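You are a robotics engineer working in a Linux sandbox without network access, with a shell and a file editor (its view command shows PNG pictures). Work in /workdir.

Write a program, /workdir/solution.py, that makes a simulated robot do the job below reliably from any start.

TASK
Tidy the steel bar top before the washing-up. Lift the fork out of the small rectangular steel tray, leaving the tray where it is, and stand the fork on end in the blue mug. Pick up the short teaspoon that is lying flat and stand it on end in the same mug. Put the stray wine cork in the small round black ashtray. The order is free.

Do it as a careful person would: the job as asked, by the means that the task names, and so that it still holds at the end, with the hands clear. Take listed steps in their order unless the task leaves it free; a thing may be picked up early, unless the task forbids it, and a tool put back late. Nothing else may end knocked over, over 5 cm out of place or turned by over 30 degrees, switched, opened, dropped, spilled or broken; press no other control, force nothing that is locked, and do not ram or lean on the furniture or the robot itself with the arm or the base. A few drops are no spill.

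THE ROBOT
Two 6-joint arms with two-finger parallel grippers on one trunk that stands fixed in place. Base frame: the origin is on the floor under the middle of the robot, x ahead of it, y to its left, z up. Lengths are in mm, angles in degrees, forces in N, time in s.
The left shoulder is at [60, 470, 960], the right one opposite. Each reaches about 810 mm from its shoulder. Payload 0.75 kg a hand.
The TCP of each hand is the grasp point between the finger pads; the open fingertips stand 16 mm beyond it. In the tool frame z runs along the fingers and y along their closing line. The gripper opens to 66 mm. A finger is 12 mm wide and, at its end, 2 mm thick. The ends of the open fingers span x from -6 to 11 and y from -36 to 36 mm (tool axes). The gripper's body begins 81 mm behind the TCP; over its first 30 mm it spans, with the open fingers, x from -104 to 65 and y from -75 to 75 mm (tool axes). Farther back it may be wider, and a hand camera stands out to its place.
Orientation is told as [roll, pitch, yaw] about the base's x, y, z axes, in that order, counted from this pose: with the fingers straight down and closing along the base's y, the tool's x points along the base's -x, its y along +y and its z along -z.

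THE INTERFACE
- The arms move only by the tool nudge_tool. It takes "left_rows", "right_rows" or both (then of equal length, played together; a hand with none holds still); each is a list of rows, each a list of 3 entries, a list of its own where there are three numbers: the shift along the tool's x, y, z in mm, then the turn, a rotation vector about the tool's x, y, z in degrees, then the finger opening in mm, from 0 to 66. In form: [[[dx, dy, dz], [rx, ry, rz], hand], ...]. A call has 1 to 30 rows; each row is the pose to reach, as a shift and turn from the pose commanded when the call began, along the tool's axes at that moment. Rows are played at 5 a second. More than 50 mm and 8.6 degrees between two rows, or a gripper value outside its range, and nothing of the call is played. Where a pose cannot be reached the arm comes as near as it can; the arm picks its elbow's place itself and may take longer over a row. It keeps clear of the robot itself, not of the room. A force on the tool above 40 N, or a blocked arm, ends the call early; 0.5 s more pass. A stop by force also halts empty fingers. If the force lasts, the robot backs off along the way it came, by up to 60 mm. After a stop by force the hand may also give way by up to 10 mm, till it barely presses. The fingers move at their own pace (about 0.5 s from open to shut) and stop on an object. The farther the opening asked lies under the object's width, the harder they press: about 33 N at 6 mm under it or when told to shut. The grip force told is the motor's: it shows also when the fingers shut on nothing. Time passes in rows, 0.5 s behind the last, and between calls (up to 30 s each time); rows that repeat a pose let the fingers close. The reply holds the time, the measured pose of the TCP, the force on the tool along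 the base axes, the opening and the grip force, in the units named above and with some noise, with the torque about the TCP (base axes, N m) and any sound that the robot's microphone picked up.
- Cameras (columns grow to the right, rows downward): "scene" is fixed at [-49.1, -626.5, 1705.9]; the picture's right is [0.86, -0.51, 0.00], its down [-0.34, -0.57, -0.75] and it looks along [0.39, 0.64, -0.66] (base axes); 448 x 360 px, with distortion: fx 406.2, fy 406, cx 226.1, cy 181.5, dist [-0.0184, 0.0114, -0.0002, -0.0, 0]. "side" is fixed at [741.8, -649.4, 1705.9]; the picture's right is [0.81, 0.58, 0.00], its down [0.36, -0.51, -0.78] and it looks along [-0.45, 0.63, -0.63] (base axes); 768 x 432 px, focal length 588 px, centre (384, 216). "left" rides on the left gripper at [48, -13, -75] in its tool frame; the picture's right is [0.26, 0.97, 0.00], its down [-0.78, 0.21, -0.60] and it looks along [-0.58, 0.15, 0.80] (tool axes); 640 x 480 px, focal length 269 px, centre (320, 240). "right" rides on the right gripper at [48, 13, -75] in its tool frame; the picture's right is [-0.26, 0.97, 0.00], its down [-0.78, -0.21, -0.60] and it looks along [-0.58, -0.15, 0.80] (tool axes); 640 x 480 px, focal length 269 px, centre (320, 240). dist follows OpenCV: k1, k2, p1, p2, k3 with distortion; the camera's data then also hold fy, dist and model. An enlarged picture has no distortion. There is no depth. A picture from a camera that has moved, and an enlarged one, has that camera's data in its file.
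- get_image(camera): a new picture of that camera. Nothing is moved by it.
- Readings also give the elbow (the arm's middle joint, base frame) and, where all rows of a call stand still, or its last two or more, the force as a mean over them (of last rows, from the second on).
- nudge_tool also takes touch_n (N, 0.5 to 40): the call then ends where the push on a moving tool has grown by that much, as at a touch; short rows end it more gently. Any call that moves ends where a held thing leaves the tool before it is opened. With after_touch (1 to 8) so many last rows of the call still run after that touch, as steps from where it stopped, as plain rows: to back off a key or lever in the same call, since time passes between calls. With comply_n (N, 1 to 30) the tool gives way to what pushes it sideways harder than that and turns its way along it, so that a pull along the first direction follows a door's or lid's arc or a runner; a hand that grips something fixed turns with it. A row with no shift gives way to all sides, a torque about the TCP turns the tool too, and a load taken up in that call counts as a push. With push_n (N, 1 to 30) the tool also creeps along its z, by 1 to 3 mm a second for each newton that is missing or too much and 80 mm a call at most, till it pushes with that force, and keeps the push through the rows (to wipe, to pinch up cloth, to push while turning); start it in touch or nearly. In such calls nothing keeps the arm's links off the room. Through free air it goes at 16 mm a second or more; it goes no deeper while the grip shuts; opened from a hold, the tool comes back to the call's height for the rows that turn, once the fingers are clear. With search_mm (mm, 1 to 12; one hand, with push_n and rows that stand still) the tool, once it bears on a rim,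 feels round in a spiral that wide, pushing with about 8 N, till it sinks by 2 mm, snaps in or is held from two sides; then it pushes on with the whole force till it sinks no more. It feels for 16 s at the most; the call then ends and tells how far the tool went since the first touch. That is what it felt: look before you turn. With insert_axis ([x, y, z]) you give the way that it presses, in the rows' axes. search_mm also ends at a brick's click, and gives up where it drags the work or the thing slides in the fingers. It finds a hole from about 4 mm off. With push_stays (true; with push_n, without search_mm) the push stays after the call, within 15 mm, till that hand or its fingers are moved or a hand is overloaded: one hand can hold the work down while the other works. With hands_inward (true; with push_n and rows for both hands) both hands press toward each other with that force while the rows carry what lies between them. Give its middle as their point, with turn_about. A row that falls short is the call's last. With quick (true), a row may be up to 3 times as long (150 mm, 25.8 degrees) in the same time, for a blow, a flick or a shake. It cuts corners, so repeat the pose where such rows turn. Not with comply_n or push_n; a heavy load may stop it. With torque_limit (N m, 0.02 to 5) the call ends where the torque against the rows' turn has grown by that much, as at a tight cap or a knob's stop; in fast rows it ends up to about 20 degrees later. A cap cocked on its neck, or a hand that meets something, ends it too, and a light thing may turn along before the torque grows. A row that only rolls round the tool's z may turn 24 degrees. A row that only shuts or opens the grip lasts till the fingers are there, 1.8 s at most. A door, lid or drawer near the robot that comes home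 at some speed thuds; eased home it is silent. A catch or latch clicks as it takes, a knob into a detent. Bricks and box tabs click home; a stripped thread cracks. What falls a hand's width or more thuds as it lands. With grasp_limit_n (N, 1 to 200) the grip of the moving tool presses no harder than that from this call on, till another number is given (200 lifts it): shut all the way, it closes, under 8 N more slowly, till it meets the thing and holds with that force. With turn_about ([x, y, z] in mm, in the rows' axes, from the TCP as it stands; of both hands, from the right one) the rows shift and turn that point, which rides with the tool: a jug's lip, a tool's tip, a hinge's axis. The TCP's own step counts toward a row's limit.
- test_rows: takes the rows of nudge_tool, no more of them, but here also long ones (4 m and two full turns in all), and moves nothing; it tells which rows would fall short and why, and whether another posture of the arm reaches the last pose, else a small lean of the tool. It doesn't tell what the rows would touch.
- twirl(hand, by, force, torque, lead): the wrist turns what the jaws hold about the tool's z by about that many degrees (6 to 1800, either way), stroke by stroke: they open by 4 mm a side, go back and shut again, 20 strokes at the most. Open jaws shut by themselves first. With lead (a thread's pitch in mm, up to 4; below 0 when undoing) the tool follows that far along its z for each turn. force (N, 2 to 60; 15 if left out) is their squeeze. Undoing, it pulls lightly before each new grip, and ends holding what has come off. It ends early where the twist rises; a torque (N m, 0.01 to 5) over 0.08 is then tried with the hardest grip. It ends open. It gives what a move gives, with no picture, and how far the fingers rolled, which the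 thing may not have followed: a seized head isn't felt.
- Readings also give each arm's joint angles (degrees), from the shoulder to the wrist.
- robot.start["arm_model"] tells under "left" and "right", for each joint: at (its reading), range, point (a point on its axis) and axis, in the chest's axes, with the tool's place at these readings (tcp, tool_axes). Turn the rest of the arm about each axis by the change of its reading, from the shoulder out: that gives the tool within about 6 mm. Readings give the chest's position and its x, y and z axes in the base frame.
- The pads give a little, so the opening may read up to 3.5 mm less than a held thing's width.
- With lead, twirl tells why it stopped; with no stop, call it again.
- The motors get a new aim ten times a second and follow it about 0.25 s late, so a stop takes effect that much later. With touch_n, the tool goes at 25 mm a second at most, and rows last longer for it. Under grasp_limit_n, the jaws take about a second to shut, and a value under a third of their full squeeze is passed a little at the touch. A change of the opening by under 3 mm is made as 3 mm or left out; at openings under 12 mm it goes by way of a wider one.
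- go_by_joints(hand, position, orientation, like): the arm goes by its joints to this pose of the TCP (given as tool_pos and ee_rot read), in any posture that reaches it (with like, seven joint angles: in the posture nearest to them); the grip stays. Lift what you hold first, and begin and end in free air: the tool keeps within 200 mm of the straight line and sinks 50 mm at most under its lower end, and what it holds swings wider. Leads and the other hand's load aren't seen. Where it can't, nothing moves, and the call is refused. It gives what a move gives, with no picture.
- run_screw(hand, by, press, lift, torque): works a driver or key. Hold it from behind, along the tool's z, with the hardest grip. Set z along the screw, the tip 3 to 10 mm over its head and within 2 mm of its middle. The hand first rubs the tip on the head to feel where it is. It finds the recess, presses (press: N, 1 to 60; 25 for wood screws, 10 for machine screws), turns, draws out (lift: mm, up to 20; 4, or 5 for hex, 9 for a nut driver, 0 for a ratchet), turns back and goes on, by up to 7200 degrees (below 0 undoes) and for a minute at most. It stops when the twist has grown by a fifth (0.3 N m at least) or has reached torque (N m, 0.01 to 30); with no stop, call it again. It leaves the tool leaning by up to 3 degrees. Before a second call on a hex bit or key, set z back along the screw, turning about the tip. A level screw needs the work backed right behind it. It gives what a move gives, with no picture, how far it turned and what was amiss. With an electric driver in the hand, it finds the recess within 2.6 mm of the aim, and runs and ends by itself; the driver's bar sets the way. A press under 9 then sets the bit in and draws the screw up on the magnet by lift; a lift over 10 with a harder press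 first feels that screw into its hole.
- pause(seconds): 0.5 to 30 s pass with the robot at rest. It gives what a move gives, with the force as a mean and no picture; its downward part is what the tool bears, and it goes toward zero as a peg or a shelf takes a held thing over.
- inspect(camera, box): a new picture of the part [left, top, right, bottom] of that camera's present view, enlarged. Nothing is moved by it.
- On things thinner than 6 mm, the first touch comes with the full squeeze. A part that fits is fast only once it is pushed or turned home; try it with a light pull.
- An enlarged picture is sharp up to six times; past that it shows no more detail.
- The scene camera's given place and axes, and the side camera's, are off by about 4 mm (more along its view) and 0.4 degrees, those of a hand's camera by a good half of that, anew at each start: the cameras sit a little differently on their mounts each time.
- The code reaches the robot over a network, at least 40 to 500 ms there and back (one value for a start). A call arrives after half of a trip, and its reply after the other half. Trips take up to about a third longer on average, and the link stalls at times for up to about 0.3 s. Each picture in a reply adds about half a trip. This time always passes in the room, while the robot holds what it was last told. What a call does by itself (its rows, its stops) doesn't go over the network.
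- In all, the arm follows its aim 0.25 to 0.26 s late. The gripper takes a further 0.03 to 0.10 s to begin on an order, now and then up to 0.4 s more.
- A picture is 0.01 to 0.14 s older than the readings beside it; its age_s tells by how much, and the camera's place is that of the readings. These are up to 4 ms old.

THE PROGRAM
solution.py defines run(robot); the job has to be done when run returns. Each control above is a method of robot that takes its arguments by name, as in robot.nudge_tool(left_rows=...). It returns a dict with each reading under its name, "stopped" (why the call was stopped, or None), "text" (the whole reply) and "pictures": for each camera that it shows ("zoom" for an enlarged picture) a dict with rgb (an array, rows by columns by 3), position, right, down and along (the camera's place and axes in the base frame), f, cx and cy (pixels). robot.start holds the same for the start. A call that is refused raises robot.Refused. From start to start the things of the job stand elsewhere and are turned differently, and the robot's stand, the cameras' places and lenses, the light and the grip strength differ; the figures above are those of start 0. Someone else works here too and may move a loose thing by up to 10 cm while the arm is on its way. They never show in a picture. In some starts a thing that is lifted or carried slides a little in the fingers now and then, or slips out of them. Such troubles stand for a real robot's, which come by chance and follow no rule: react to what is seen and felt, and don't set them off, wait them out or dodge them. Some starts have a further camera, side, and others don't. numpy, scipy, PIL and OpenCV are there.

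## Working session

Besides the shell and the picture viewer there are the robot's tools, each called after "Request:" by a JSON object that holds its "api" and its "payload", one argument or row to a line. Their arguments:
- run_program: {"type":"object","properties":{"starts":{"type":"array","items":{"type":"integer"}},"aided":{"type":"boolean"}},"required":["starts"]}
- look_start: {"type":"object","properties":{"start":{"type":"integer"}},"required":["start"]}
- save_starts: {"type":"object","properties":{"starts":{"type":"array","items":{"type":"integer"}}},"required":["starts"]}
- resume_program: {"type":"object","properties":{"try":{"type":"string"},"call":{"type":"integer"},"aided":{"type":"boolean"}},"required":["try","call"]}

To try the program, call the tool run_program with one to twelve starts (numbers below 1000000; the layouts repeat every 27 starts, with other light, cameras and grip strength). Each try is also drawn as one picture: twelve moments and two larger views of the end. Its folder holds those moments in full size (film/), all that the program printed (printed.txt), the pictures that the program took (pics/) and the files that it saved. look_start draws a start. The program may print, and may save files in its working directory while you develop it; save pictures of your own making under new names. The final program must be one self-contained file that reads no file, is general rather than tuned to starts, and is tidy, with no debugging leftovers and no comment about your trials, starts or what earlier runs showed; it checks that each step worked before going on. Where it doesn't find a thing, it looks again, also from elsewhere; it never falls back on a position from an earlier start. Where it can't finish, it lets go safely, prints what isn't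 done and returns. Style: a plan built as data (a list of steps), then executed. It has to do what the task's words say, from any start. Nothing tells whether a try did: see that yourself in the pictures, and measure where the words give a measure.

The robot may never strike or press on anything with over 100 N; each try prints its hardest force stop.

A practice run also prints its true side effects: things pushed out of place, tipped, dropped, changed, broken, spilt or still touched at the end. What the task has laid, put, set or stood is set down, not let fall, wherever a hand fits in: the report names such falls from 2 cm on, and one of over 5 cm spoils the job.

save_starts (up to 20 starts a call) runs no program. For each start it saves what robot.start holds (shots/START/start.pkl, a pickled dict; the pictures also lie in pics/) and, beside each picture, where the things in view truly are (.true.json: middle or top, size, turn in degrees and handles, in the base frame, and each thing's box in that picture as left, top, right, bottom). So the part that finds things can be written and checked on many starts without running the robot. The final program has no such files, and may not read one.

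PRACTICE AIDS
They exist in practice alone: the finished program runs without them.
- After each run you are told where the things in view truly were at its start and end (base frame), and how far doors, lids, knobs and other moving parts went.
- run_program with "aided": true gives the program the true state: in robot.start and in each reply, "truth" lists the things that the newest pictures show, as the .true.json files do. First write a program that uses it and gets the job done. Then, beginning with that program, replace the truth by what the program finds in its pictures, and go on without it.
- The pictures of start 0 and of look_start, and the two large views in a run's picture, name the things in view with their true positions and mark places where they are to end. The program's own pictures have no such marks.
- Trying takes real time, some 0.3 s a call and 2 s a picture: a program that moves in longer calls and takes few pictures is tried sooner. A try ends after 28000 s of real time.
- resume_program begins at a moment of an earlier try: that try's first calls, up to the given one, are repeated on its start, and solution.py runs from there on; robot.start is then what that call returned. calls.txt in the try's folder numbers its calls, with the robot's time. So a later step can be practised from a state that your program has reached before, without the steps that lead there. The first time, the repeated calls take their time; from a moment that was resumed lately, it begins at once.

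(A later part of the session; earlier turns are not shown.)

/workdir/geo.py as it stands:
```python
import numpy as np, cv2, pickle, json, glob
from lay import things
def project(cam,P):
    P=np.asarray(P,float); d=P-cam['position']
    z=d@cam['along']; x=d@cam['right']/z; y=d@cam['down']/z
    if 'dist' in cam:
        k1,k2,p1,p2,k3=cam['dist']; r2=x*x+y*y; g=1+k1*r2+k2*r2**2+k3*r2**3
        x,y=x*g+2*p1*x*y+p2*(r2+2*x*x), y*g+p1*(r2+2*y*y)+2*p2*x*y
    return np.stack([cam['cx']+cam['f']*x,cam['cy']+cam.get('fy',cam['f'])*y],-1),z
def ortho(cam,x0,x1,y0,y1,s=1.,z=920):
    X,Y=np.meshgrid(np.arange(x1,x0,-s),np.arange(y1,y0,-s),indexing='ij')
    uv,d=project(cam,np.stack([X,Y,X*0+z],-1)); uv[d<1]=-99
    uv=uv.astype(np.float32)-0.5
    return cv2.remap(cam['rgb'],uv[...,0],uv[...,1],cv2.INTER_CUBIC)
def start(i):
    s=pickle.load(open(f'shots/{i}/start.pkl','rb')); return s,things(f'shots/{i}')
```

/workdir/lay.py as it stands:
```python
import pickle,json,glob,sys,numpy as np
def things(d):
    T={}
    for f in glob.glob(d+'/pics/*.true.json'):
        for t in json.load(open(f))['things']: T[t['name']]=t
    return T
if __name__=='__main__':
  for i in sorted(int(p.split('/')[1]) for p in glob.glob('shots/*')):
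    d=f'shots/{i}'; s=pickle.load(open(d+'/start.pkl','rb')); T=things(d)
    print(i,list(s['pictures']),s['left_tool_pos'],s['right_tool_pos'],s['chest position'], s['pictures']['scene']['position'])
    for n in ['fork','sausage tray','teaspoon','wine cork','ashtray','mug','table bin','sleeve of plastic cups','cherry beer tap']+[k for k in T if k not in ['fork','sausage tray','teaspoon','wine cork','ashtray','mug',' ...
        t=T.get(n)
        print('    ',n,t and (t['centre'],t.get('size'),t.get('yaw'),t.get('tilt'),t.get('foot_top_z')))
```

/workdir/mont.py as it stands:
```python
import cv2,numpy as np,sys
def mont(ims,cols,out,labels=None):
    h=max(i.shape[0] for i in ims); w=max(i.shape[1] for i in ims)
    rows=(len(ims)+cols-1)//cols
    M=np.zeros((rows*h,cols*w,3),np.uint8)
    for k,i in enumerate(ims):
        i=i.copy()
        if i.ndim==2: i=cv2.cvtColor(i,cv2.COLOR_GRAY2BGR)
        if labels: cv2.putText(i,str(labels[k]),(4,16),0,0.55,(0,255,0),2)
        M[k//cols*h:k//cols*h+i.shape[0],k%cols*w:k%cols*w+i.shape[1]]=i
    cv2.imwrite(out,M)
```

Request:
{"api": "run_program", "payload": {
  "starts": [0,4,7,9],
  "aided": true
}}

```text
start 0: the program ran to its end; ended at 102 s after 74 calls; force stops 0; side effects: none; picture: runs/004_start0/film.png
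truly, at the start (base frame, mm): fork middle [420.0, -180.0, 935.0], turned 178.0 degrees; mug middle [621.0, -10.0, 968.0], turned 84.0 degrees; teaspoon middle [367.0, 0.0, 927.0], turned 172.0 degrees; wine cork middle [310.0, 82.0, 931.0], turned 46.0 degrees; ashtray middle [342.0, 320.0, 934.0], turned 47.0 degrees; cherry beer tap middle [470.0, 275.0, 1275.0], turned to -0.0 degrees (shut 0.0, open 50.0); dark beer tap middle [470.0, 385.0, 1275.0], turned to 0.0 degrees (shut 0.0, open 50.0); sink spout middle [602.0, -552.0, 1035.0], turned to -26.0 degrees (shut -42.0, open 42.0); sleeve of plastic cups middle [525.0, 300.0, 1020.0], turned 0.0 degrees; sausage tray middle [420.0, -180.0, 932.0], turned 145.0 degrees; table bin middle [615.0, 155.0, 1005.0], turned 0.0 degrees; hot tap middle [679.0, -531.0, 967.0], turned to 0.0 degrees (shut 0.0, open 180.0)
truly, at the end (base frame, mm): fork middle [420.0, -180.0, 935.0], turned 178.0 degrees; mug middle [621.0, -10.0, 968.0], turned 84.0 degrees; teaspoon middle [367.0, 0.0, 927.0], turned 172.0 degrees; wine cork middle [310.0, 82.0, 931.0], turned 46.0 degrees; ashtray middle [342.0, 320.0, 934.0], turned 47.0 degrees; cherry beer tap middle [470.0, 275.0, 1275.0], turned to -0.0 degrees (shut 0.0, open 50.0); sleeve of plastic cups middle [525.0, 300.0, 1020.0], turned 0.0 degrees; sink spout middle [602.0, -552.0, 1035.0], turned to -26.0 degrees (shut -42.0, open 42.0); dark beer tap middle [470.0, 385.0, 1275.0], turned to 0.0 degrees (shut 0.0, open 50.0); table bin middle [615.0, 155.0, 1005.0], turned 0.0 degrees; sausage tray middle [420.0, -180.0, 932.0], turned 145.0 degrees; spray bottle middle [635.0, 335.0, 1039.0], turned -70.0 degrees; hot tap middle [679.0, -531.0, 967.0], turned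 to 0.0 degrees (shut 0.0, open 180.0)
truly, parts that move: cherry beer tap turns from 0 (shut) to 50 (open) degrees: -0 at the start, -0 to -0 on the way, -0 at the end; dark beer tap turns from 0 (shut) to 50 (open) degrees: 0 at the start, 0 to 0 on the way, 0 at the end; sink spout turns from -42 (shut) to 42 (open) degrees: -26 at the start, -26 to -26 on the way, -26 at the end; hot tap turns from 0 (shut) to 180 (open) degrees: 0 at the start, 0 to 0 on the way, 0 at the end; white beer tap turns from 0 (shut) to 50 (open) degrees: -0 at the start, -0 to -0 on the way, -0 at the end; amber beer tap turns from 0 (shut) to 50 (open) degrees: 0 at the start, 0 to 0 on the way, 0 at the end; spray bottle trigger turns from 0 (shut) to 20 (open) degrees: -0 at the start, -0 to -0 on the way, -0 at the end
8.] [37.8, 13.6, 0.0, 79.4, -2.8, 69.4, 98.1] None
right [ 450. -180. 1050.] [  0.9   2.1 -19.1] [ 38.  12.   0.  79.  -3.  69. 158.] [37.8, 13.5, 0.0, 79.7, -2.6, 69.2, 157.8] None
right [ 450. -150. 1080.] [  3.1   1.3 -19. ] [  43.    2.    0.   95.  -14.   40. -170.] [42.9, 3.7, 0.0, 95.5, -14.4, 39.8, -169.3] None
right [ 510.  -80. 1130.] [-1.2  0.6 -9.5] [ 41.  10.   0.  89. 174. -11.  -3.] [41.4, 10.4, 0.0, 89.5, 173.5, -11.2, -3.2] None
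right [ 510.  -80. 1130.] [-1.1  0.6 -9.1] [ 41.  20.   0.  61.  -1.  55. 101.] [41.3, 20.3, 0.0, 61.3, -0.9, 54.5, 101.3] None
right [ 480. -120. 1130.] [  3.4   4.3 -22.3] [40.  9.  0. 76.  0. 50. -0.] [39.9, 11.5, 0.0, 76.0, 0.0, 50.3, 0.0] None
right [ 420. -180. 1130.] [  3.4   1.9 -19.6] [ 40.   8.   0.  68.  -4.  84. -70.] [40.3, 10.4, 0.0, 68.7, -3.5, 83.8, -69.7] None
right [ 420. -180. 1130.] [  3.5   1.9 -18.2] [  40.    8.    0.   68.   -4.   84. -150.] [40.3, 10.3, 0.0, 68.5, -3.6, 83.8, -149.7] None
right [ 420. -180. 1130.] [-0.2  1.2 -5.7] [ 39.  28.   0.  36.   0. 116.  39.] [39.0, 28.4, 0.0, 36.3, 0.1, 116.2, 38.4] None
left [ 270.  470. 1170.] [ 3.9  0.  -3.6] [ -0. -24.   0.  92.  -0. 112.  -0.] [0.0, -22.9, 0.0, 92.1, 0.1, 112.2, 0.0] None
left [ 280.  270. 1170.] [-0.4  2.2 -3.1] [ 42.  -8.   0.  78.  -0. 110.  42.] [42.0, -8.2, 0.0, 78.5, 0.0, 110.6, 41.9] None
left [ 310.  120. 1160.] [ 0.3  1.7 -5.6] [ 55.  12.   0.  56.  -2. 103.  55.] [55.0, 11.8, 0.0, 56.6, -1.5, 102.9, 54.7] None
left [ 340.  120. 1060.] [  0.8  -2.6 -16.7] [53.  1.  0. 92. -4. 62. 54.] [52.8, 3.2, 0.0, 92.2, -3.5, 62.4, 53.5] None
left [ 340.  120. 1060.] [  1.3  -1.6 -16.3] [53.  1.  0. 92. -4. 62.  9.] [52.8, 3.0, 0.0, 92.4, -3.7, 62.1, 9.0] None
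left [ 340.  120. 1060.] [  1.2  -1.3 -16.5] [ 53.   1.   0.  92.  -4.  62. -81.] [52.8, 2.9, 0.0, 92.6, -3.8, 62.0, -81.1] None
left [ 360.   40. 1080.] [-0.2  1.7 -7.5] [  57.   13.    0.   74.   -7.   64. -146.] [57.4, 13.4, 0.0, 74.9, -7.1, 63.3, -145.8] None
left [ 420.  -30. 1130.] [  0.8   1.8 -10.5] [  58.   17.    0.   72.  -21.   33. -146.] [57.6, 17.7, 0.0, 73.0, -20.4, 33.1, -145.8] None
left [ 360.   40. 1080.] [  1.9  -4.3 -22. ] [57. 13.  0. 74. -7. 64. -6.] [57.6, 15.6, 0.0, 74.1, -7.2, 63.5, -6.2] None
left [ 360.   40. 1080.] [  0.8  -3.  -22.3] [ 57.  13.   0.  74.  -7.  64. 114.] [57.6, 15.5, 0.0, 74.2, -7.0, 63.7, 113.9] None
left [ 310.  120. 1160.] [  3.4  -5.8 -20.1] [ 55.  12.   0.  56.  -2. 103.  55.] [55.4, 13.7, 0.0, 56.7, -1.9, 102.4, 54.8] None

start 4: the program ran to its end; ended at 86 s after 74 calls; force stops 0; side effects: none; picture: runs/004_start4/film.png
truly, at the start (base frame, mm): fork middle [420.0, -230.0, 935.0], turned 178.0 degrees; mug middle [537.0, -60.0, 968.0], turned 0.0 degrees; teaspoon middle [381.0, -33.0, 927.0], turned -36.0 degrees; wine cork middle [483.0, 122.0, 931.0], turned 155.0 degrees; ashtray middle [318.0, 191.0, 934.0], turned -102.0 degrees; white beer tap middle [470.0, 535.0, 1275.0], turned to -0.0 degrees (shut 0.0, open 50.0); dark beer tap middle [470.0, 335.0, 1275.0], turned to 0.0 degrees (shut 0.0, open 50.0); amber beer tap middle [470.0, 690.0, 1275.0], turned to 0.0 degrees (shut 0.0, open 50.0); cherry beer tap middle [470.0, 225.0, 1275.0], turned to -0.0 degrees (shut 0.0, open 50.0); sleeve of plastic cups middle [525.0, 250.0, 1020.0], turned 0.0 degrees; sink spout middle [602.0, -602.0, 1035.0], turned to -26.0 degrees (shut -42.0, open 42.0); sausage tray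 middle [420.0, -230.0, 932.0], turned 145.0 degrees; spray bottle trigger middle [625.0, 313.0, 1113.0], turned to -0.0 degrees (shut 0.0, open 20.0); spray bottle middle [635.0, 285.0, 1039.0], turned -70.0 degrees; blonde beer tap middle [470.0, 840.0, 1275.0], turned to -0.0 degrees (shut 0.0, open 50.0); hot tap middle [679.0, -581.0, 967.0], turned to 0.0 degrees (shut 0.0, open 180.0)
truly, at the end (base frame, mm): fork middle [420.0, -230.0, 935.0], turned 178.0 degrees; mug middle [537.0, -60.0, 968.0], turned 0.0 degrees; teaspoon middle [381.0, -33.0, 927.0], turned -36.0 degrees; wine cork middle [483.0, 122.0, 931.0], turned 155.0 degrees; ashtray middle [318.0, 191.0, 934.0], turned -102.0 degrees; cherry beer tap middle [470.0, 225.0, 1275.0], turned to -0.0 degrees (shut 0.0, open 50.0); sleeve of plastic cups middle [525.0, 250.0, 1020.0], turned 0.0 degrees; dark beer tap middle [470.0, 335.0, 1275.0], turned to 0.0 degrees (shut 0.0, open 50.0); table bin middle [615.0, 105.0, 1005.0], turned 0.0 degrees; sink spout middle [602.0, -602.0, 1035.0], turned to -26.0 degrees (shut -42.0, open 42.0); sausage tray middle [420.0, -230.0, 932.0], turned 145.0 degrees; spray bottle trigger middle [625.0, 313.0, 1113.0], turned to -0.0 degrees (shut 0.0, open 20.0); spray bottle middle [635.0, 285.0, 1039.0], turned -70.0 degrees; hot tap middle [679.0, -581.0, 967.0], turned to 0.0 degrees (shut 0.0, open 180.0)
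truly, parts that move: white beer tap turns from 0 (shut) to 50 (open) degrees: -0 at the start, -0 to -0 on the way, -0 at the end; dark beer tap turns from 0 (shut) to 50 (open) degrees: 0 at the start, 0 to 0 on the way, 0 at the end; amber beer tap turns from 0 (shut) to 50 (open) degrees: 0 at the start, 0 to 0 on the way, 0 at the end; cherry beer tap turns from 0 (shut) to 50 (open) degrees: -0 at the start, -0 to -0 on the way, -0 at the end; sink spout turns from -42 (shut) to 42 (open) degrees: -26 at the start, -26 to -26 on the way, -26 at the end; spray bottle trigger turns from 0 (shut) to 20 (open) degrees: -0 at the start, -0 to -0 on the way, -0 at the end; blonde beer tap turns from 0 (shut) to 50 (open) degrees: -0 at the start, -0 to -0 on the way, -0 at the end; hot tap turns from 0 (shut) to 180 (open) degrees: 0 at the start, 0 to 0 on the way, 0 at the end
. 87. -1. 67. 92.] [31.9, 7.8, 0.0, 87.0, -0.6, 67.3, 91.9] None
right [ 450. -230. 1050.] [  1.2   1.  -16.2] [ 32.   6.   0.  87.  -1.  67. 152.] [31.9, 7.7, 0.0, 87.1, -0.6, 67.3, 151.5] None
right [ 450. -200. 1080.] [  3.5   1.7 -14.7] [ 37.  -4.   0. 102. 172. -37.   1.] [36.6, -2.4, 0.0, 102.3, 172.1, -37.3, 1.2] None
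right [ 510. -130. 1130.] [-1.6  0.3 -9.2] [ 36.   4.   0.  96.  24.  10. 145.] [35.7, 4.6, 0.0, 97.3, 24.7, 10.0, 144.1] None
right [ 510. -130. 1130.] [-0.2 -0.8 -9. ] [36. 13.  0. 71.  4. 51. 95.] [36.0, 13.2, 0.0, 71.7, 3.7, 51.3, 95.0] None
right [ 480. -170. 1130.] [  3.9   4.5 -19.2] [34.  3.  0. 84.  6. 48. -8.] [34.1, 5.3, 0.0, 83.8, 5.6, 48.5, -8.2] None
right [ 420. -230. 1130.] [  3.    2.2 -19.2] [ 34.   2.   0.  76.  -2.  82. -76.] [34.4, 4.1, 0.0, 77.0, -1.5, 81.7, -75.4] None
right [ 420. -230. 1130.] [  3.2   1.7 -16.9] [  34.    2.    0.   76.   -2.   82. -156.] [34.4, 3.9, 0.0, 76.9, -1.7, 81.6, -155.5] None
right [ 420. -230. 1130.] [-0.4  0.3 -5.6] [ 34.  18.   0.  51.   0. 110.  34.] [33.8, 18.7, 0.0, 52.1, -0.1, 110.1, 33.4] None
left [ 270.  420. 1170.] [ 3.8  0.1 -4.3] [ 13. -23.   0.  92.  -0. 112.  13.] [13.1, -21.9, 0.0, 91.5, 0.1, 111.9, 13.0] None
left [ 280.  220. 1170.] [-0.8  1.8 -4.2] [ 49.  -1.   0.  70.  -0. 111.  49.] [48.5, -1.2, 0.0, 70.9, 0.1, 111.3, 48.4] None
left [ 310.   70. 1160.] [-0.1  0.6 -6.2] [ 59.  24.   0.  37.  -3. 110.  58.] [59.0, 23.9, 0.0, 38.0, -2.5, 109.3, 57.6] None
left [ 340.   70. 1060.] [  0.4  -3.4 -19.3] [57.  9.  0. 82. -6. 64. 58.] [57.3, 11.4, 0.0, 81.8, -5.6, 65.1, 58.4] None
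left [ 340.   70. 1060.] [  1.3  -2.5 -19.7] [57.  9.  0. 82. -6. 64. 13.] [57.1, 11.3, 0.0, 82.0, -5.6, 65.1, 13.6] None
left [ 340.   70. 1060.] [  1.8  -2.4 -19.9] [ 57.   9.   0.  82.  -6.  64. -77.] [57.1, 11.2, 0.0, 82.3, -5.7, 64.6, -76.4] None
left [ 360.  -10. 1080.] [ 0.7  1.5 -8.3] [  61.   23.    0.   59.   -8.   69. -143.] [60.5, 23.2, 0.0, 60.2, -8.2, 68.6, -143.3] None
left [ 420.  -80. 1130.] [  0.7   1.6 -12. ] [  61.   27.    0.   57.  -22.   39. -144.] [60.9, 27.8, 0.0, 57.3, -22.3, 39.8, -143.9] None
left [ 360.  -10. 1080.] [  2.   -4.5 -26.5] [61. 23.  0. 59. -8. 69. -3.] [60.9, 25.6, 0.0, 59.5, -8.7, 68.7, -3.5] None
left [ 360.  -10. 1080.] [  1.1  -3.6 -26. ] [ 61.  23.   0.  59.  -8.  69. 117.] [60.8, 25.4, 0.0, 59.7, -8.2, 68.8, 116.4] None
left [ 310.   70. 1160.] [  1.8  -4.4 -13.6] [ 59.  24.   0.  37.  -3. 110.  58.] [59.1, 25.2, 0.0, 37.4, -2.7, 109.3, 58.2] None

start 7: the program ran to its end; ended at 80 s after 59 calls; force stops 0; side effects: none; picture: runs/004_start7/film.png
truly, at the start (base frame, mm): fork middle [470.0, -130.0, 935.0], turned 178.0 degrees; mug middle [587.0, 40.0, 968.0], turned 0.0 degrees; teaspoon middle [444.0, 33.0, 927.0], turned -1.0 degrees; wine cork middle [517.0, 172.0, 931.0], turned -61.0 degrees; ashtray middle [367.0, 380.0, 934.0], turned 166.0 degrees; cherry beer tap middle [520.0, 325.0, 1275.0], turned to -0.0 degrees (shut 0.0, open 50.0); dark beer tap middle [520.0, 435.0, 1275.0], turned to 0.0 degrees (shut 0.0, open 50.0); sleeve of plastic cups middle [575.0, 350.0, 1020.0], turned 0.0 degrees; sink spout middle [652.0, -502.0, 1035.0], turned to -26.0 degrees (shut -42.0, open 42.0); table bin middle [665.0, 205.0, 1005.0], turned 0.0 degrees; sausage tray middle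 [470.0, -130.0, 932.0], turned 145.0 degrees
truly, at the end (base frame, mm): fork middle [470.0, -130.0, 935.0], turned 178.0 degrees; mug middle [587.0, 40.0, 968.0], turned 0.0 degrees; teaspoon middle [444.0, 33.0, 927.0], turned -1.0 degrees; wine cork middle [517.0, 172.0, 931.0], turned -61.0 degrees; ashtray middle [367.0, 380.0, 934.0], turned 166.0 degrees; cherry beer tap middle [520.0, 325.0, 1275.0], turned to -0.0 degrees (shut 0.0, open 50.0); sleeve of plastic cups middle [575.0, 350.0, 1020.0], turned 0.0 degrees; table bin middle [665.0, 205.0, 1005.0], turned 0.0 degrees; dark beer tap middle [520.0, 435.0, 1275.0], turned to 0.0 degrees (shut 0.0, open 50.0); sink spout middle [652.0, -502.0, 1035.0], turned to -26.0 degrees (shut -42.0, open 42.0); sausage tray middle [470.0, -130.0, 932.0], turned 145.0 degrees; spray bottle trigger middle [675.0, 413.0, 1113.0], turned to -0.0 degrees (shut 0.0, open 20.0); spray bottle middle [685.0, 385.0, 1039.0], turned -70.0 degrees
truly, parts that move: cherry beer tap turns from 0 (shut) to 50 (open) degrees: -0 at the start, -0 to -0 on the way, -0 at the end; dark beer tap turns from 0 (shut) to 50 (open) degrees: 0 at the start, 0 to 0 on the way, 0 at the end; sink spout turns from -42 (shut) to 42 (open) degrees: -26 at the start, -26 to -26 on the way, -26 at the end; white beer tap turns from 0 (shut) to 50 (open) degrees: -0 at the start, -0 to -0 on the way, -0 at the end; spray bottle trigger turns from 0 (shut) to 20 (open) degrees: -0 at the start, -0 to -0 on the way, -0 at the end; amber beer tap turns from 0 (shut) to 50 (open) degrees: 0 at the start, 0 to 0 on the way, 0 at the end
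ight [ 500. -130. 1050.] [-1.9 -1.9 -8.5] [39. 27.  0. 55. -3. 78.  9.] [38.6, 27.8, 0.0, 55.9, -2.8, 78.1, 8.6] None
right [ 500. -130. 1050.] [-0.4 -1.  -8.4] [39. 27.  0. 55. -3. 78. 99.] [38.7, 27.9, 0.0, 55.6, -3.0, 77.9, 98.6] None
right [ 500. -130. 1050.] [ 0.  -0.4 -8.1] [ 39.  27.   0.  55.  -3.  78. 159.] [38.7, 28.0, 0.0, 55.6, -3.0, 77.7, 158.8] None
right [ 500. -100. 1080.] [  2.7   1.7 -25.4] [  43.   15.    0.   77.  -13.   44. -171.] [43.2, 17.6, 0.0, 77.3, -13.4, 44.3, -170.4] None
right [ 560.  -30. 1130.] [ -0.3   0.8 -10.6] [ 42.  24.   0.  67. 174. -18.  -4.] [42.0, 24.9, 0.0, 68.2, 174.1, -17.9, -4.2] None
no ik right [ 560.  -30. 1130.]
right [ 530.  -70. 1130.] [ -0.3   2.  -10.1] [41. 26.  0. 52. -0. 58.  1.] [40.6, 26.1, 0.0, 52.3, -0.3, 57.5, 0.5] None
right [ 470. -130. 1130.] [ 0.6  0.2 -7.5] [ 41.  27.   0.  40.  -4.  93. -70.] [40.9, 27.4, 0.0, 40.5, -3.5, 93.4, -69.6] None
right [ 470. -130. 1130.] [ 1.1  0.3 -7. ] [  41.   27.    0.   40.   -4.   93. -150.] [41.0, 27.6, 0.0, 40.1, -3.8, 93.5, -149.6] None
no ik right [ 470. -130. 1130.]
left [ 320.  520. 1170.] [-2.6 -1.6 -3.7] [-11. -14.   0.  84.  -0. 110. -11.] [-10.7, -14.4, 0.0, 84.8, 0.0, 110.7, -10.8] None
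left [ 330.  320. 1170.] [-1.2  1.5 -4. ] [ 29.  -6.   0.  75.  -0. 111.  29.] [29.0, -5.9, 0.0, 76.2, -0.1, 110.8, 28.8] None
left [ 360.  170. 1160.] [-0.3  2.1 -5.4] [ 45.  10.   0.  58.  -0. 102.  45.] [44.8, 10.4, 0.0, 58.5, 0.0, 102.5, 44.8] None
left [ 390.  170. 1060.] [  1.2  -2.4 -16.2] [42.  1.  0. 93.  2. 62. 41.] [41.8, 2.6, 0.0, 92.9, 1.6, 61.9, 41.0] None
left [ 390.  170. 1060.] [  1.5  -2.2 -16.5] [42.  1.  0. 93.  2. 62. -4.] [41.7, 2.5, 0.0, 93.1, 1.6, 61.7, -3.4] None
left [ 390.  170. 1060.] [  1.7  -1.5 -16. ] [ 42.   1.   0.  93.   2.  62. -94.] [41.7, 2.4, 0.0, 93.2, 1.5, 61.6, -93.9] None
left [ 410.   90. 1080.] [-0.3  1.8 -7.2] [  48.   11.    0.   77.   -2.   62. -157.] [47.9, 11.6, 0.0, 77.3, -1.9, 62.2, -156.4] None
left [ 470.   20. 1130.] [ -0.2   1.9 -11.2] [  49.   15.    0.   76.   -7.   29. -162.] [48.7, 15.5, 0.0, 76.3, -6.7, 30.1, -162.1] None
left [ 410.   90. 1080.] [  3.   -3.9 -21.5] [ 48.  11.   0.  77.  -2.  62. -17.] [48.0, 13.7, 0.0, 76.8, -1.7, 61.9, -16.9] None
left [ 410.   90. 1080.] [  2.7  -2.7 -21.7] [ 48.  11.   0.  77.  -2.  62. 103.] [47.9, 13.5, 0.0, 77.0, -1.6, 61.9, 103.1] None
left [ 360.  170. 1160.] [  3.8  -5.3 -20.9] [ 45.  10.   0.  58.  -0. 102.  45.] [45.1, 12.2, 0.0, 59.0, 0.1, 101.5, 45.1] None

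start 9: the program ran to its end; ended at 70 s after 56 calls; force stops 0; side effects: none; picture: runs/004_start9/film.png
truly, at the start (base frame, mm): fork middle [470.0, -280.0, 935.0], turned 178.0 degrees; mug middle [704.0, -138.0, 968.0], turned -51.0 degrees; teaspoon middle [404.0, -117.0, 927.0], turned 8.0 degrees; wine cork middle [427.0, 17.0, 931.0], turned 163.0 degrees; ashtray middle [367.0, 194.0, 934.0], turned 96.0 degrees; white beer tap middle [520.0, 485.0, 1275.0], turned to -0.0 degrees (shut 0.0, open 50.0); amber beer tap middle [520.0, 640.0, 1275.0], turned to 0.0 degrees (shut 0.0, open 50.0); dark beer tap middle [520.0, 285.0, 1275.0], turned to 0.0 degrees (shut 0.0, open 50.0); sausage tray middle [470.0, -280.0, 932.0], turned 145.0 degrees; cherry beer tap middle [520.0, 175.0, 1275.0], turned to -0.0 degrees (shut 0.0, open 50.0); blonde beer tap middle [520.0, 790.0, 1275.0], turned to -0.0 degrees (shut 0.0, open 50.0); sleeve of plastic cups middle [575.0, 200.0, 1020.0], turned 0.0 degrees; spray bottle trigger middle [675.0, 263.0, 1113.0], turned to -0.0 degrees (shut 0.0, open 20.0)
truly, at the end (base frame, mm): fork middle [470.0, -280.0, 935.0], turned 178.0 degrees; mug middle [704.0, -138.0, 968.0], turned -51.0 degrees; teaspoon middle [404.0, -117.0, 927.0], turned 8.0 degrees; wine cork middle [427.0, 17.0, 931.0], turned 163.0 degrees; ashtray middle [367.0, 194.0, 934.0], turned 96.0 degrees; sleeve of plastic cups middle [575.0, 200.0, 1020.0], turned 0.0 degrees; table bin middle [665.0, 55.0, 1005.0], turned 0.0 degrees; cherry beer tap middle [520.0, 175.0, 1275.0], turned to -0.0 degrees (shut 0.0, open 50.0); sausage tray middle [470.0, -280.0, 932.0], turned 145.0 degrees; spray bottle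 middle [685.0, 235.0, 1039.0], turned -70.0 degrees; dark beer tap middle [520.0, 285.0, 1275.0], turned to 0.0 degrees (shut 0.0, open 50.0); spray bottle trigger middle [675.0, 263.0, 1113.0], turned to -0.0 degrees (shut 0.0, open 20.0); sink spout middle [652.0, -652.0, 1035.0], turned to -26.0 degrees (shut -42.0, open 42.0); long spoon middle [804.0, -83.0, 994.0], turned 0.0 degrees; long spoon middle [816.0, -57.0, 994.0], turned 0.0 degrees; sealed straw box middle [830.0, 75.0, 972.0], turned -90.0 degrees
truly, parts that move: white beer tap turns from 0 (shut) to 50 (open) degrees: -0 at the start, -0 to -0 on the way, -0 at the end; amber beer tap turns from 0 (shut) to 50 (open) degrees: 0 at the start, 0 to 0 on the way, 0 at the end; dark beer tap turns from 0 (shut) to 50 (open) degrees: 0 at the start, 0 to 0 on the way, 0 at the end; cherry beer tap turns from 0 (shut) to 50 (open) degrees: -0 at the start, -0 to -0 on the way, -0 at the end; blonde beer tap turns from 0 (shut) to 50 (open) degrees: -0 at the start, -0 to -0 on the way, -0 at the end; spray bottle trigger turns from 0 (shut) to 20 (open) degrees: -0 at the start, -0 to -0 on the way, -0 at the end; sink spout turns from -42 (shut) to 42 (open) degrees: -26 at the start, -26 to -26 on the way, -26 at the end; hot tap turns from 0 (shut) to 180 (open) degrees: 0 at the start, 0 to 0 on the way, 0 at the end
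right [ 440. -360. 1180.] [  6.7   2.9 -14.8] [ 16.  14.   0.  47.   0. 119. -14.] [16.3, 16.4, 0.0, 47.1, -0.1, 118.7, -13.7] None
right [ 470. -280. 1130.] [-0.2 -2.  -5. ] [ 25.  24.   0.  42.   0. 114.  25.] [24.6, 24.5, 0.0, 42.6, 0.1, 114.1, 24.6] None
no ik right [ 470. -130. 1160.]
right [ 490. -130. 1060.] [  2.9   0.1 -20.7] [37. 22.  0. 64.  4. 70. 37.] [36.9, 23.7, 0.0, 63.7, 3.5, 70.3, 36.5] None
right [ 500. -280. 1050.] [  1.4   2.6 -19.2] [22. 10.  0. 81.  3. 69. -8.] [22.5, 12.5, 0.0, 81.1, 2.7, 69.2, -8.0] None
right [ 500. -280. 1050.] [  1.2   0.9 -19.2] [22. 10.  0. 81.  3. 69. 82.] [22.3, 12.2, 0.0, 81.4, 2.8, 69.0, 81.7] None
right [ 500. -280. 1050.] [  1.3   1.1 -18.4] [ 22.  10.   0.  81.   3.  69. 142.] [22.3, 12.1, 0.0, 81.5, 2.9, 68.9, 141.3] None
right [ 500. -250. 1080.] [  3.6  -0.5 -18. ] [ 25.  -1.   0.  99.   6.  38. 162.] [24.9, 1.0, 0.0, 98.6, 5.7, 38.2, 161.5] None
right [ 560. -180. 1130.] [-1.  -1.6 -9.7] [ 25.   8.   0.  92.  52.  17. 114.] [25.3, 7.8, 0.0, 93.1, 52.7, 17.6, 113.3] None
right [ 560. -180. 1130.] [-0.5 -1.  -7.8] [27. 16.  0. 66. 11. 54. 84.] [27.0, 16.6, 0.0, 66.6, 11.1, 53.9, 84.4] None
right [ 530. -220. 1130.] [  4.3   2.7 -22.1] [ 24.   7.   0.  79.  15.  51. -21.] [23.8, 9.2, 0.0, 79.2, 14.7, 51.2, -21.1] None
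right [ 470. -280. 1130.] [  3.9   1.  -19.9] [ 24.   6.   0.  71.   2.  83. -86.] [23.9, 8.0, 0.0, 72.0, 2.1, 82.7, -85.8] None
right [ 470. -280. 1130.] [  3.4   1.1 -18.3] [  24.    6.    0.   71.    2.   83. -166.] [24.0, 8.0, 0.0, 71.8, 2.0, 82.8, -165.9] None
right [ 470. -280. 1130.] [ 0.6 -0.5 -5.1] [ 25.  24.   0.  42.   0. 114.  25.] [24.7, 24.4, 0.0, 42.7, 0.1, 113.6, 24.8] None
left [ 320.  370. 1170.] [-2.   1.3 -3.6] [ 21. -12.   0.  81.  -0. 110.  21.] [20.8, -11.9, 0.0, 82.3, 0.2, 110.5, 20.8] None
left [ 330.  170. 1170.] [ 0.7  0.5 -4.4] [ 48.  15.   0.  48.  -0. 117.  48.] [47.8, 15.3, 0.0, 48.6, 0.2, 116.7, 47.8] None
no ik left [ 360.   20. 1160.]
left [ 390.   20. 1060.] [ 0.5  0.9 -3.7] [55. 24.  0. 60. -5. 71. 56.] [55.1, 24.3, 0.0, 60.1, -4.2, 71.7, 55.8] None
left [ 390.   20. 1060.] [ 0.5  0.2 -5.7] [55. 24.  0. 60. -5. 71. 11.] [55.2, 24.5, 0.0, 60.2, -4.5, 71.5, 11.0] None
left [ 390.   20. 1060.] [ 0.3  0.3 -7.3] [ 55.  24.   0.  60.  -5.  71. -79.] [55.3, 24.5, 0.0, 60.3, -4.5, 71.5, -79.1] None
no ik left [ 410.  -60. 1080.]
no ik left [ 470. -130. 1130.]
no ik left [ 410.  -60. 1080.]
no ik left [ 410.  -60. 1080.]
no ik left [ 360.   20. 1160.]
```

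```bash
cd /workdir; python3 -c "
from geo import *
from mont import *
L=pickle.load(open('runs/004_start0/log.pkl','rb'))
print(len(L))
ids=[1,2,3,6,7,8,14,15,16,17,19,20]
mont([cv2.resize(L[i]['cam']['rgb'][...,::-1],None,fx=.75,fy=.75,interpolation=cv2.INTER_AREA) for i in ids],4,'v/a.png',ids)
"
```

```text
24
```

View /workdir/v/a.png

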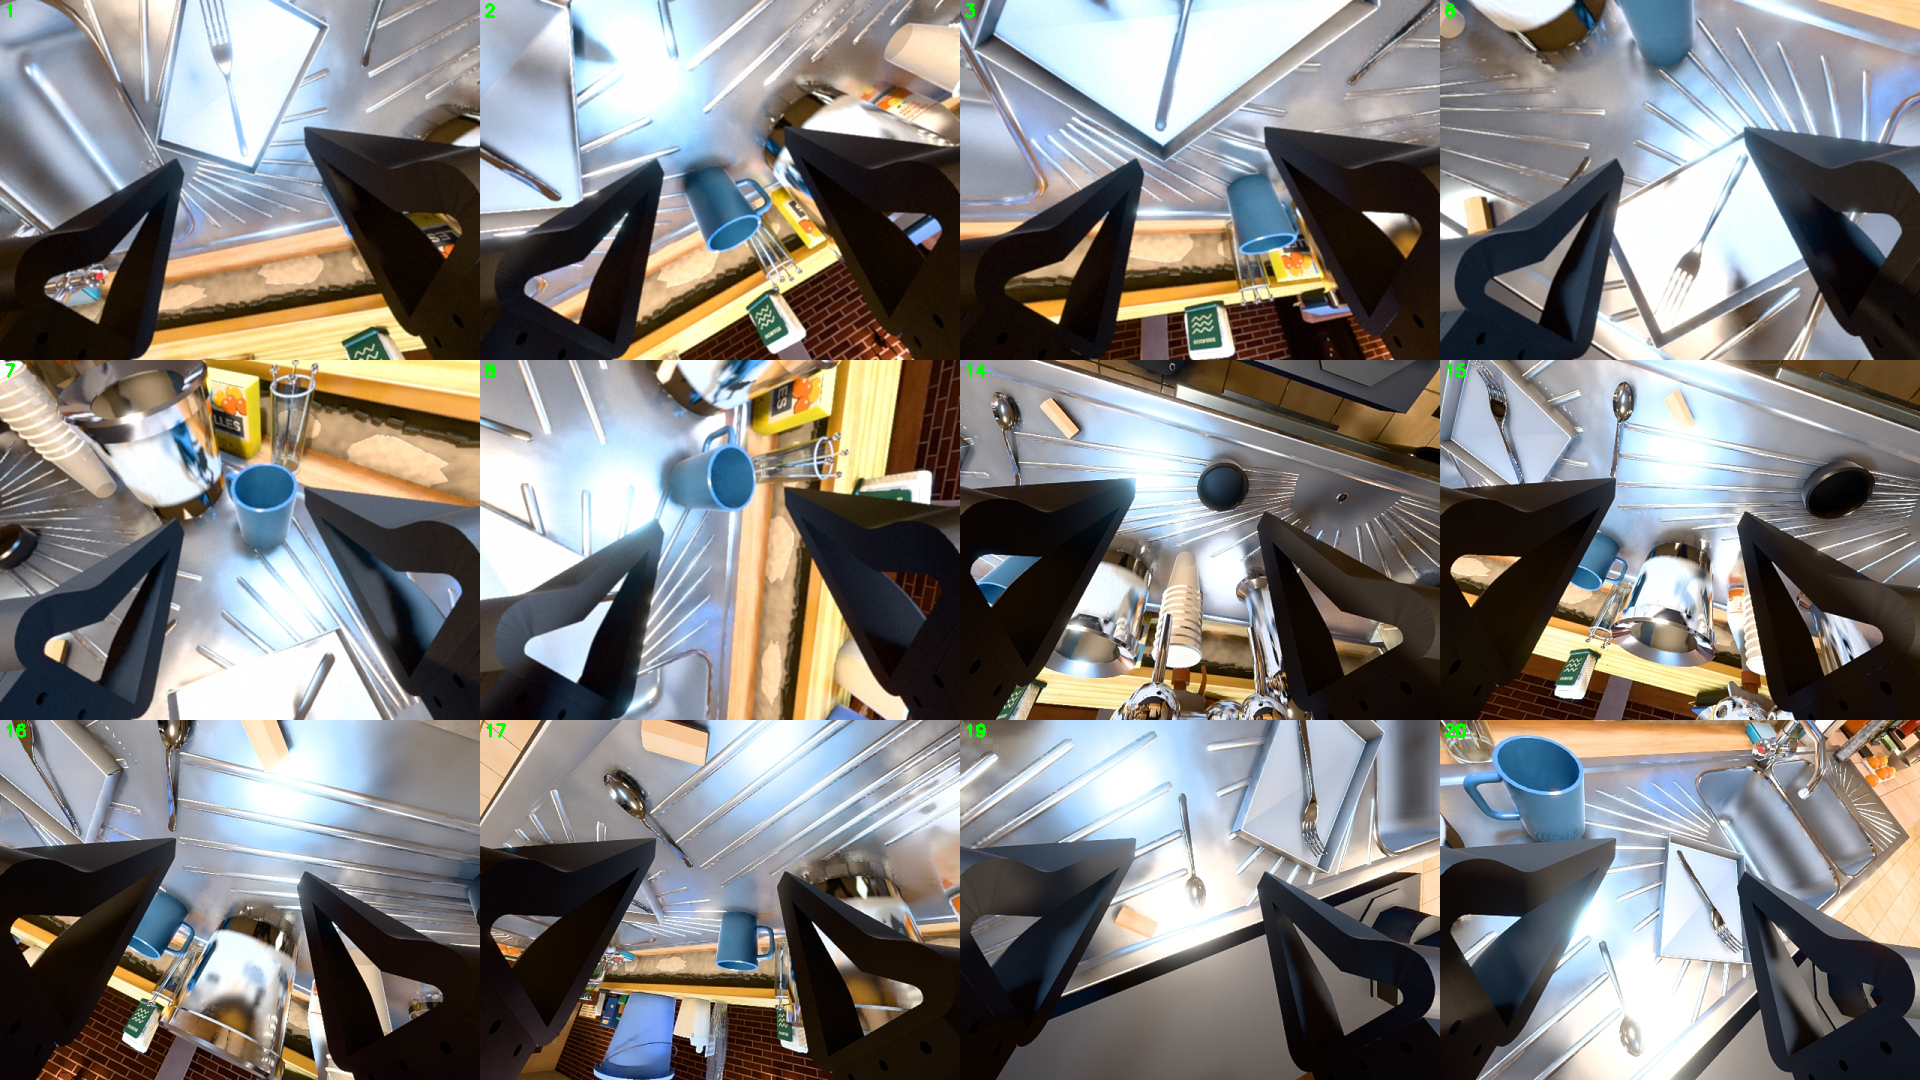

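```bash
cd /workdir; python3 -c "
from geo import *
from mont import *
L=pickle.load(open('runs/004_start0/log.pkl','rb'))
s,T=start(0)
ims=[]
ids=[0,1,6,8,14,15,19,20]
for i in ids:
    F=L[i]['F']; o=ortho(L[i]['cam'],F[0]-200,F[0]+320,F[1]-200,F[1]+750,1)[...,::-1].copy()
    def px(p): return (int(round(F[1]+750-p[1])),int(round(F[0]+320-p[0])))
    for n in ['sausage tray','teaspoon','wine cork']:
        t=T[n]; a=np.radians(t['yaw']); u=np.array([np.cos(a),np.sin(a)])*t['size'][0]/2; v=np.array([-np.sin(a),np.cos(a)])*t['size'][1]/2; c=np.array(t['centre'][:2])
        cv2.polylines(o,[np.array([px(c+u+v),px(c+u-v),px(c-u-v),px(c-u+v)])],True,(0,0,255),1)
    ims.append(cv2.resize(o,None,fx=.8,fy=.8,interpolation=cv2.INTER_AREA))
mont(ims,2,'v/a.png',ids)
"
```

```text
(no output)
```

View /workdir/v/a.png

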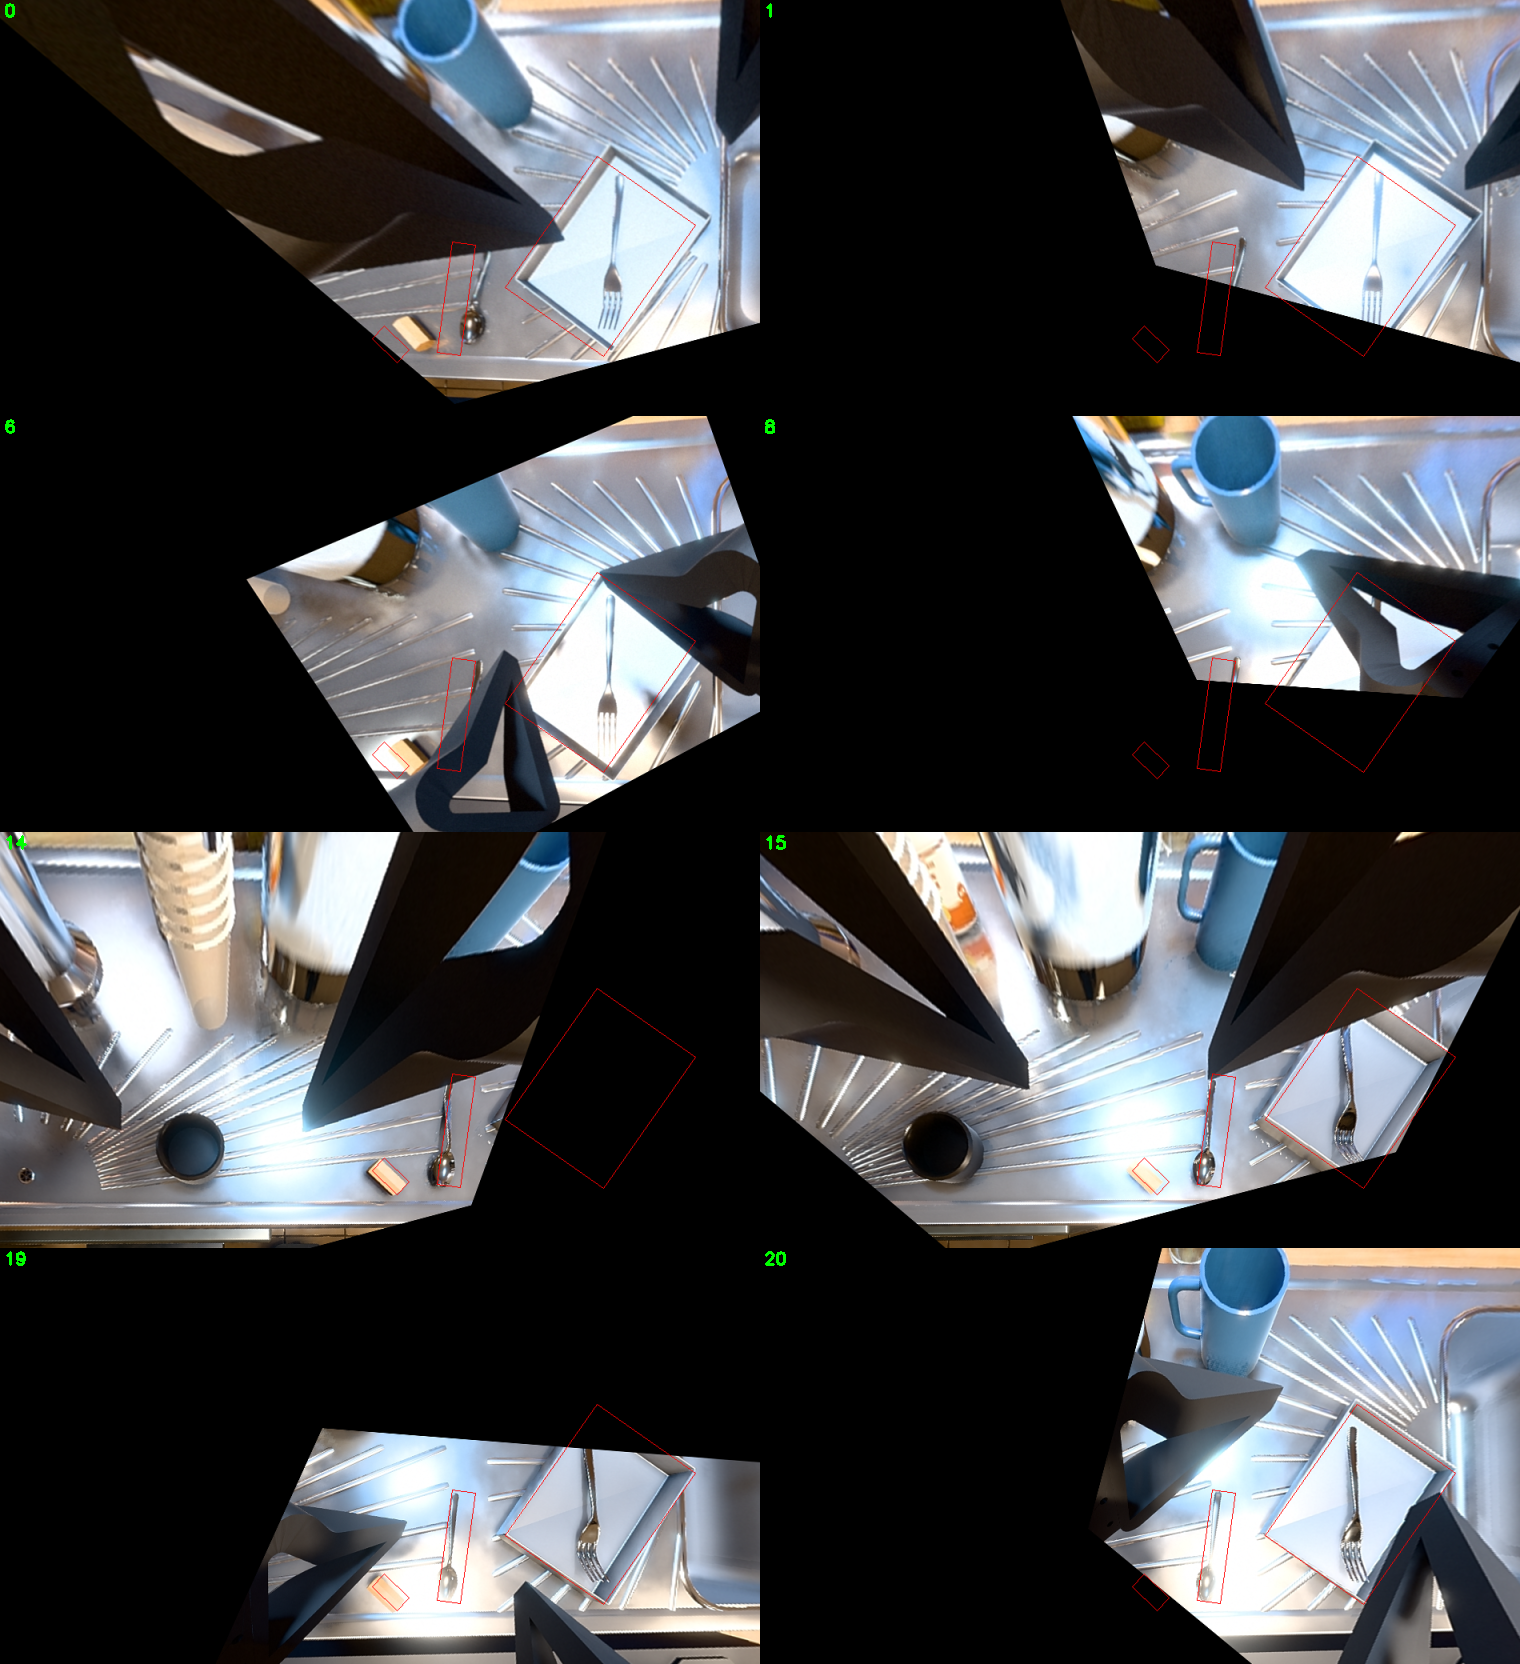

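```bash
cd /workdir; cat > map1.py <<'E'
from geo import *
X0,X1,Y0,Y1=-200,340,-300,1100
def energy(o):
    g=np.log(o.astype(np.float32).mean(-1)+30); ok=cv2.erode((o.sum(-1)>0).astype(np.uint8),np.ones((9,9)))>0
    e=np.abs(cv2.GaussianBlur(g,(0,0),1)-cv2.GaussianBlur(g,(0,0),3.5))
    e=cv2.GaussianBlur(e,(0,0),1.2); e=e/(cv2.GaussianBlur(e,(0,0),15)+0.01)
    return e*ok,ok
E=[];K=[]
for i in range(27):
    s,T=start(i); F=T['fork']['centre']
    for c in ['scene','side']:
        e,ok=energy(ortho(s['pictures'][c],F[0]+X0,F[0]+X1,F[1]+Y0,F[1]+Y1)); E.append(e);K.append(ok)
W=[np.eye(2,3,dtype=np.float32) for _ in E]
def mean():
    S=0;N=0
    for e,k,w in zip(E,K,W):
        S=S+cv2.warpAffine(e,w,e.shape[::-1],flags=cv2.INTER_LINEAR|cv2.WARP_INVERSE_MAP); N=N+cv2.warpAffine(k.astype(np.float32),w,e.shape[::-1],flags=cv2.INTER_LINEAR|cv2.WARP_INVERSE_MAP)
    return S/(N+.5)
for it in range(4):
    M=mean(); Mh=M-cv2.GaussianBlur(M,(0,0),8)
    for j,(e,k) in enumerate(zip(E,K)):
        eh=(e-cv2.GaussianBlur(e,(0,0),8))*k
        r=cv2.matchTemplate(eh,Mh[25:-25,25:-25],cv2.TM_CCORR); _,_,_,l=cv2.minMaxLoc(r)
        w=np.float32([[1,0,l[0]-25],[0,1,l[1]-25]])
        if it>0:
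            try: _,w=cv2.findTransformECC(Mh,eh,w,cv2.MOTION_AFFINE,(3,20,1e-4),k.astype(np.uint8),3)
            except cv2.error: pass
        W[j]=w
    m=np.mean(W,0); A=np.linalg.inv(np.vstack([m,[0,0,1]])); W=[(w@A).astype(np.float32) for w in W]
    print(it,m.round(3).tolist())
M=mean(); np.save('map1.npy',M)
o=cv2.cvtColor(np.clip(M*150,0,255).astype(np.uint8),cv2.COLOR_GRAY2BGR)
o=cv2.resize(o,None,fx=1.4,fy=1.4)
for y in range(Y0,Y1,100): cv2.putText(o,str(y),(int((Y1-y)*1.4),12),0,.4,(0,255,0)); cv2.line(o,(int((Y1-y)*1.4),0),(int((Y1-y)*1.4),20),(0,255,0))
for x in range(X0,X1,50): cv2.putText(o,str(x),(0,int((X1-x)*1.4)),0,.4,(0,255,0))
cv2.imwrite('v/a.png',o)
E
python3 map1.py
```

```text
0 [[1.0, 0.0, -0.40700000524520874], [0.0, 1.0, -0.40700000524520874]]
1 [[1.0, -0.0, 0.1550000011920929], [-0.0, 1.0, 0.36899998784065247]]
2 [[1.0, 0.0, 0.21299999952316284], [-0.0, 1.0, 0.19200000166893005]]
3 [[1.0, -0.0, 0.21199999749660492], [-0.0, 1.0, 0.15800000727176666]]
```

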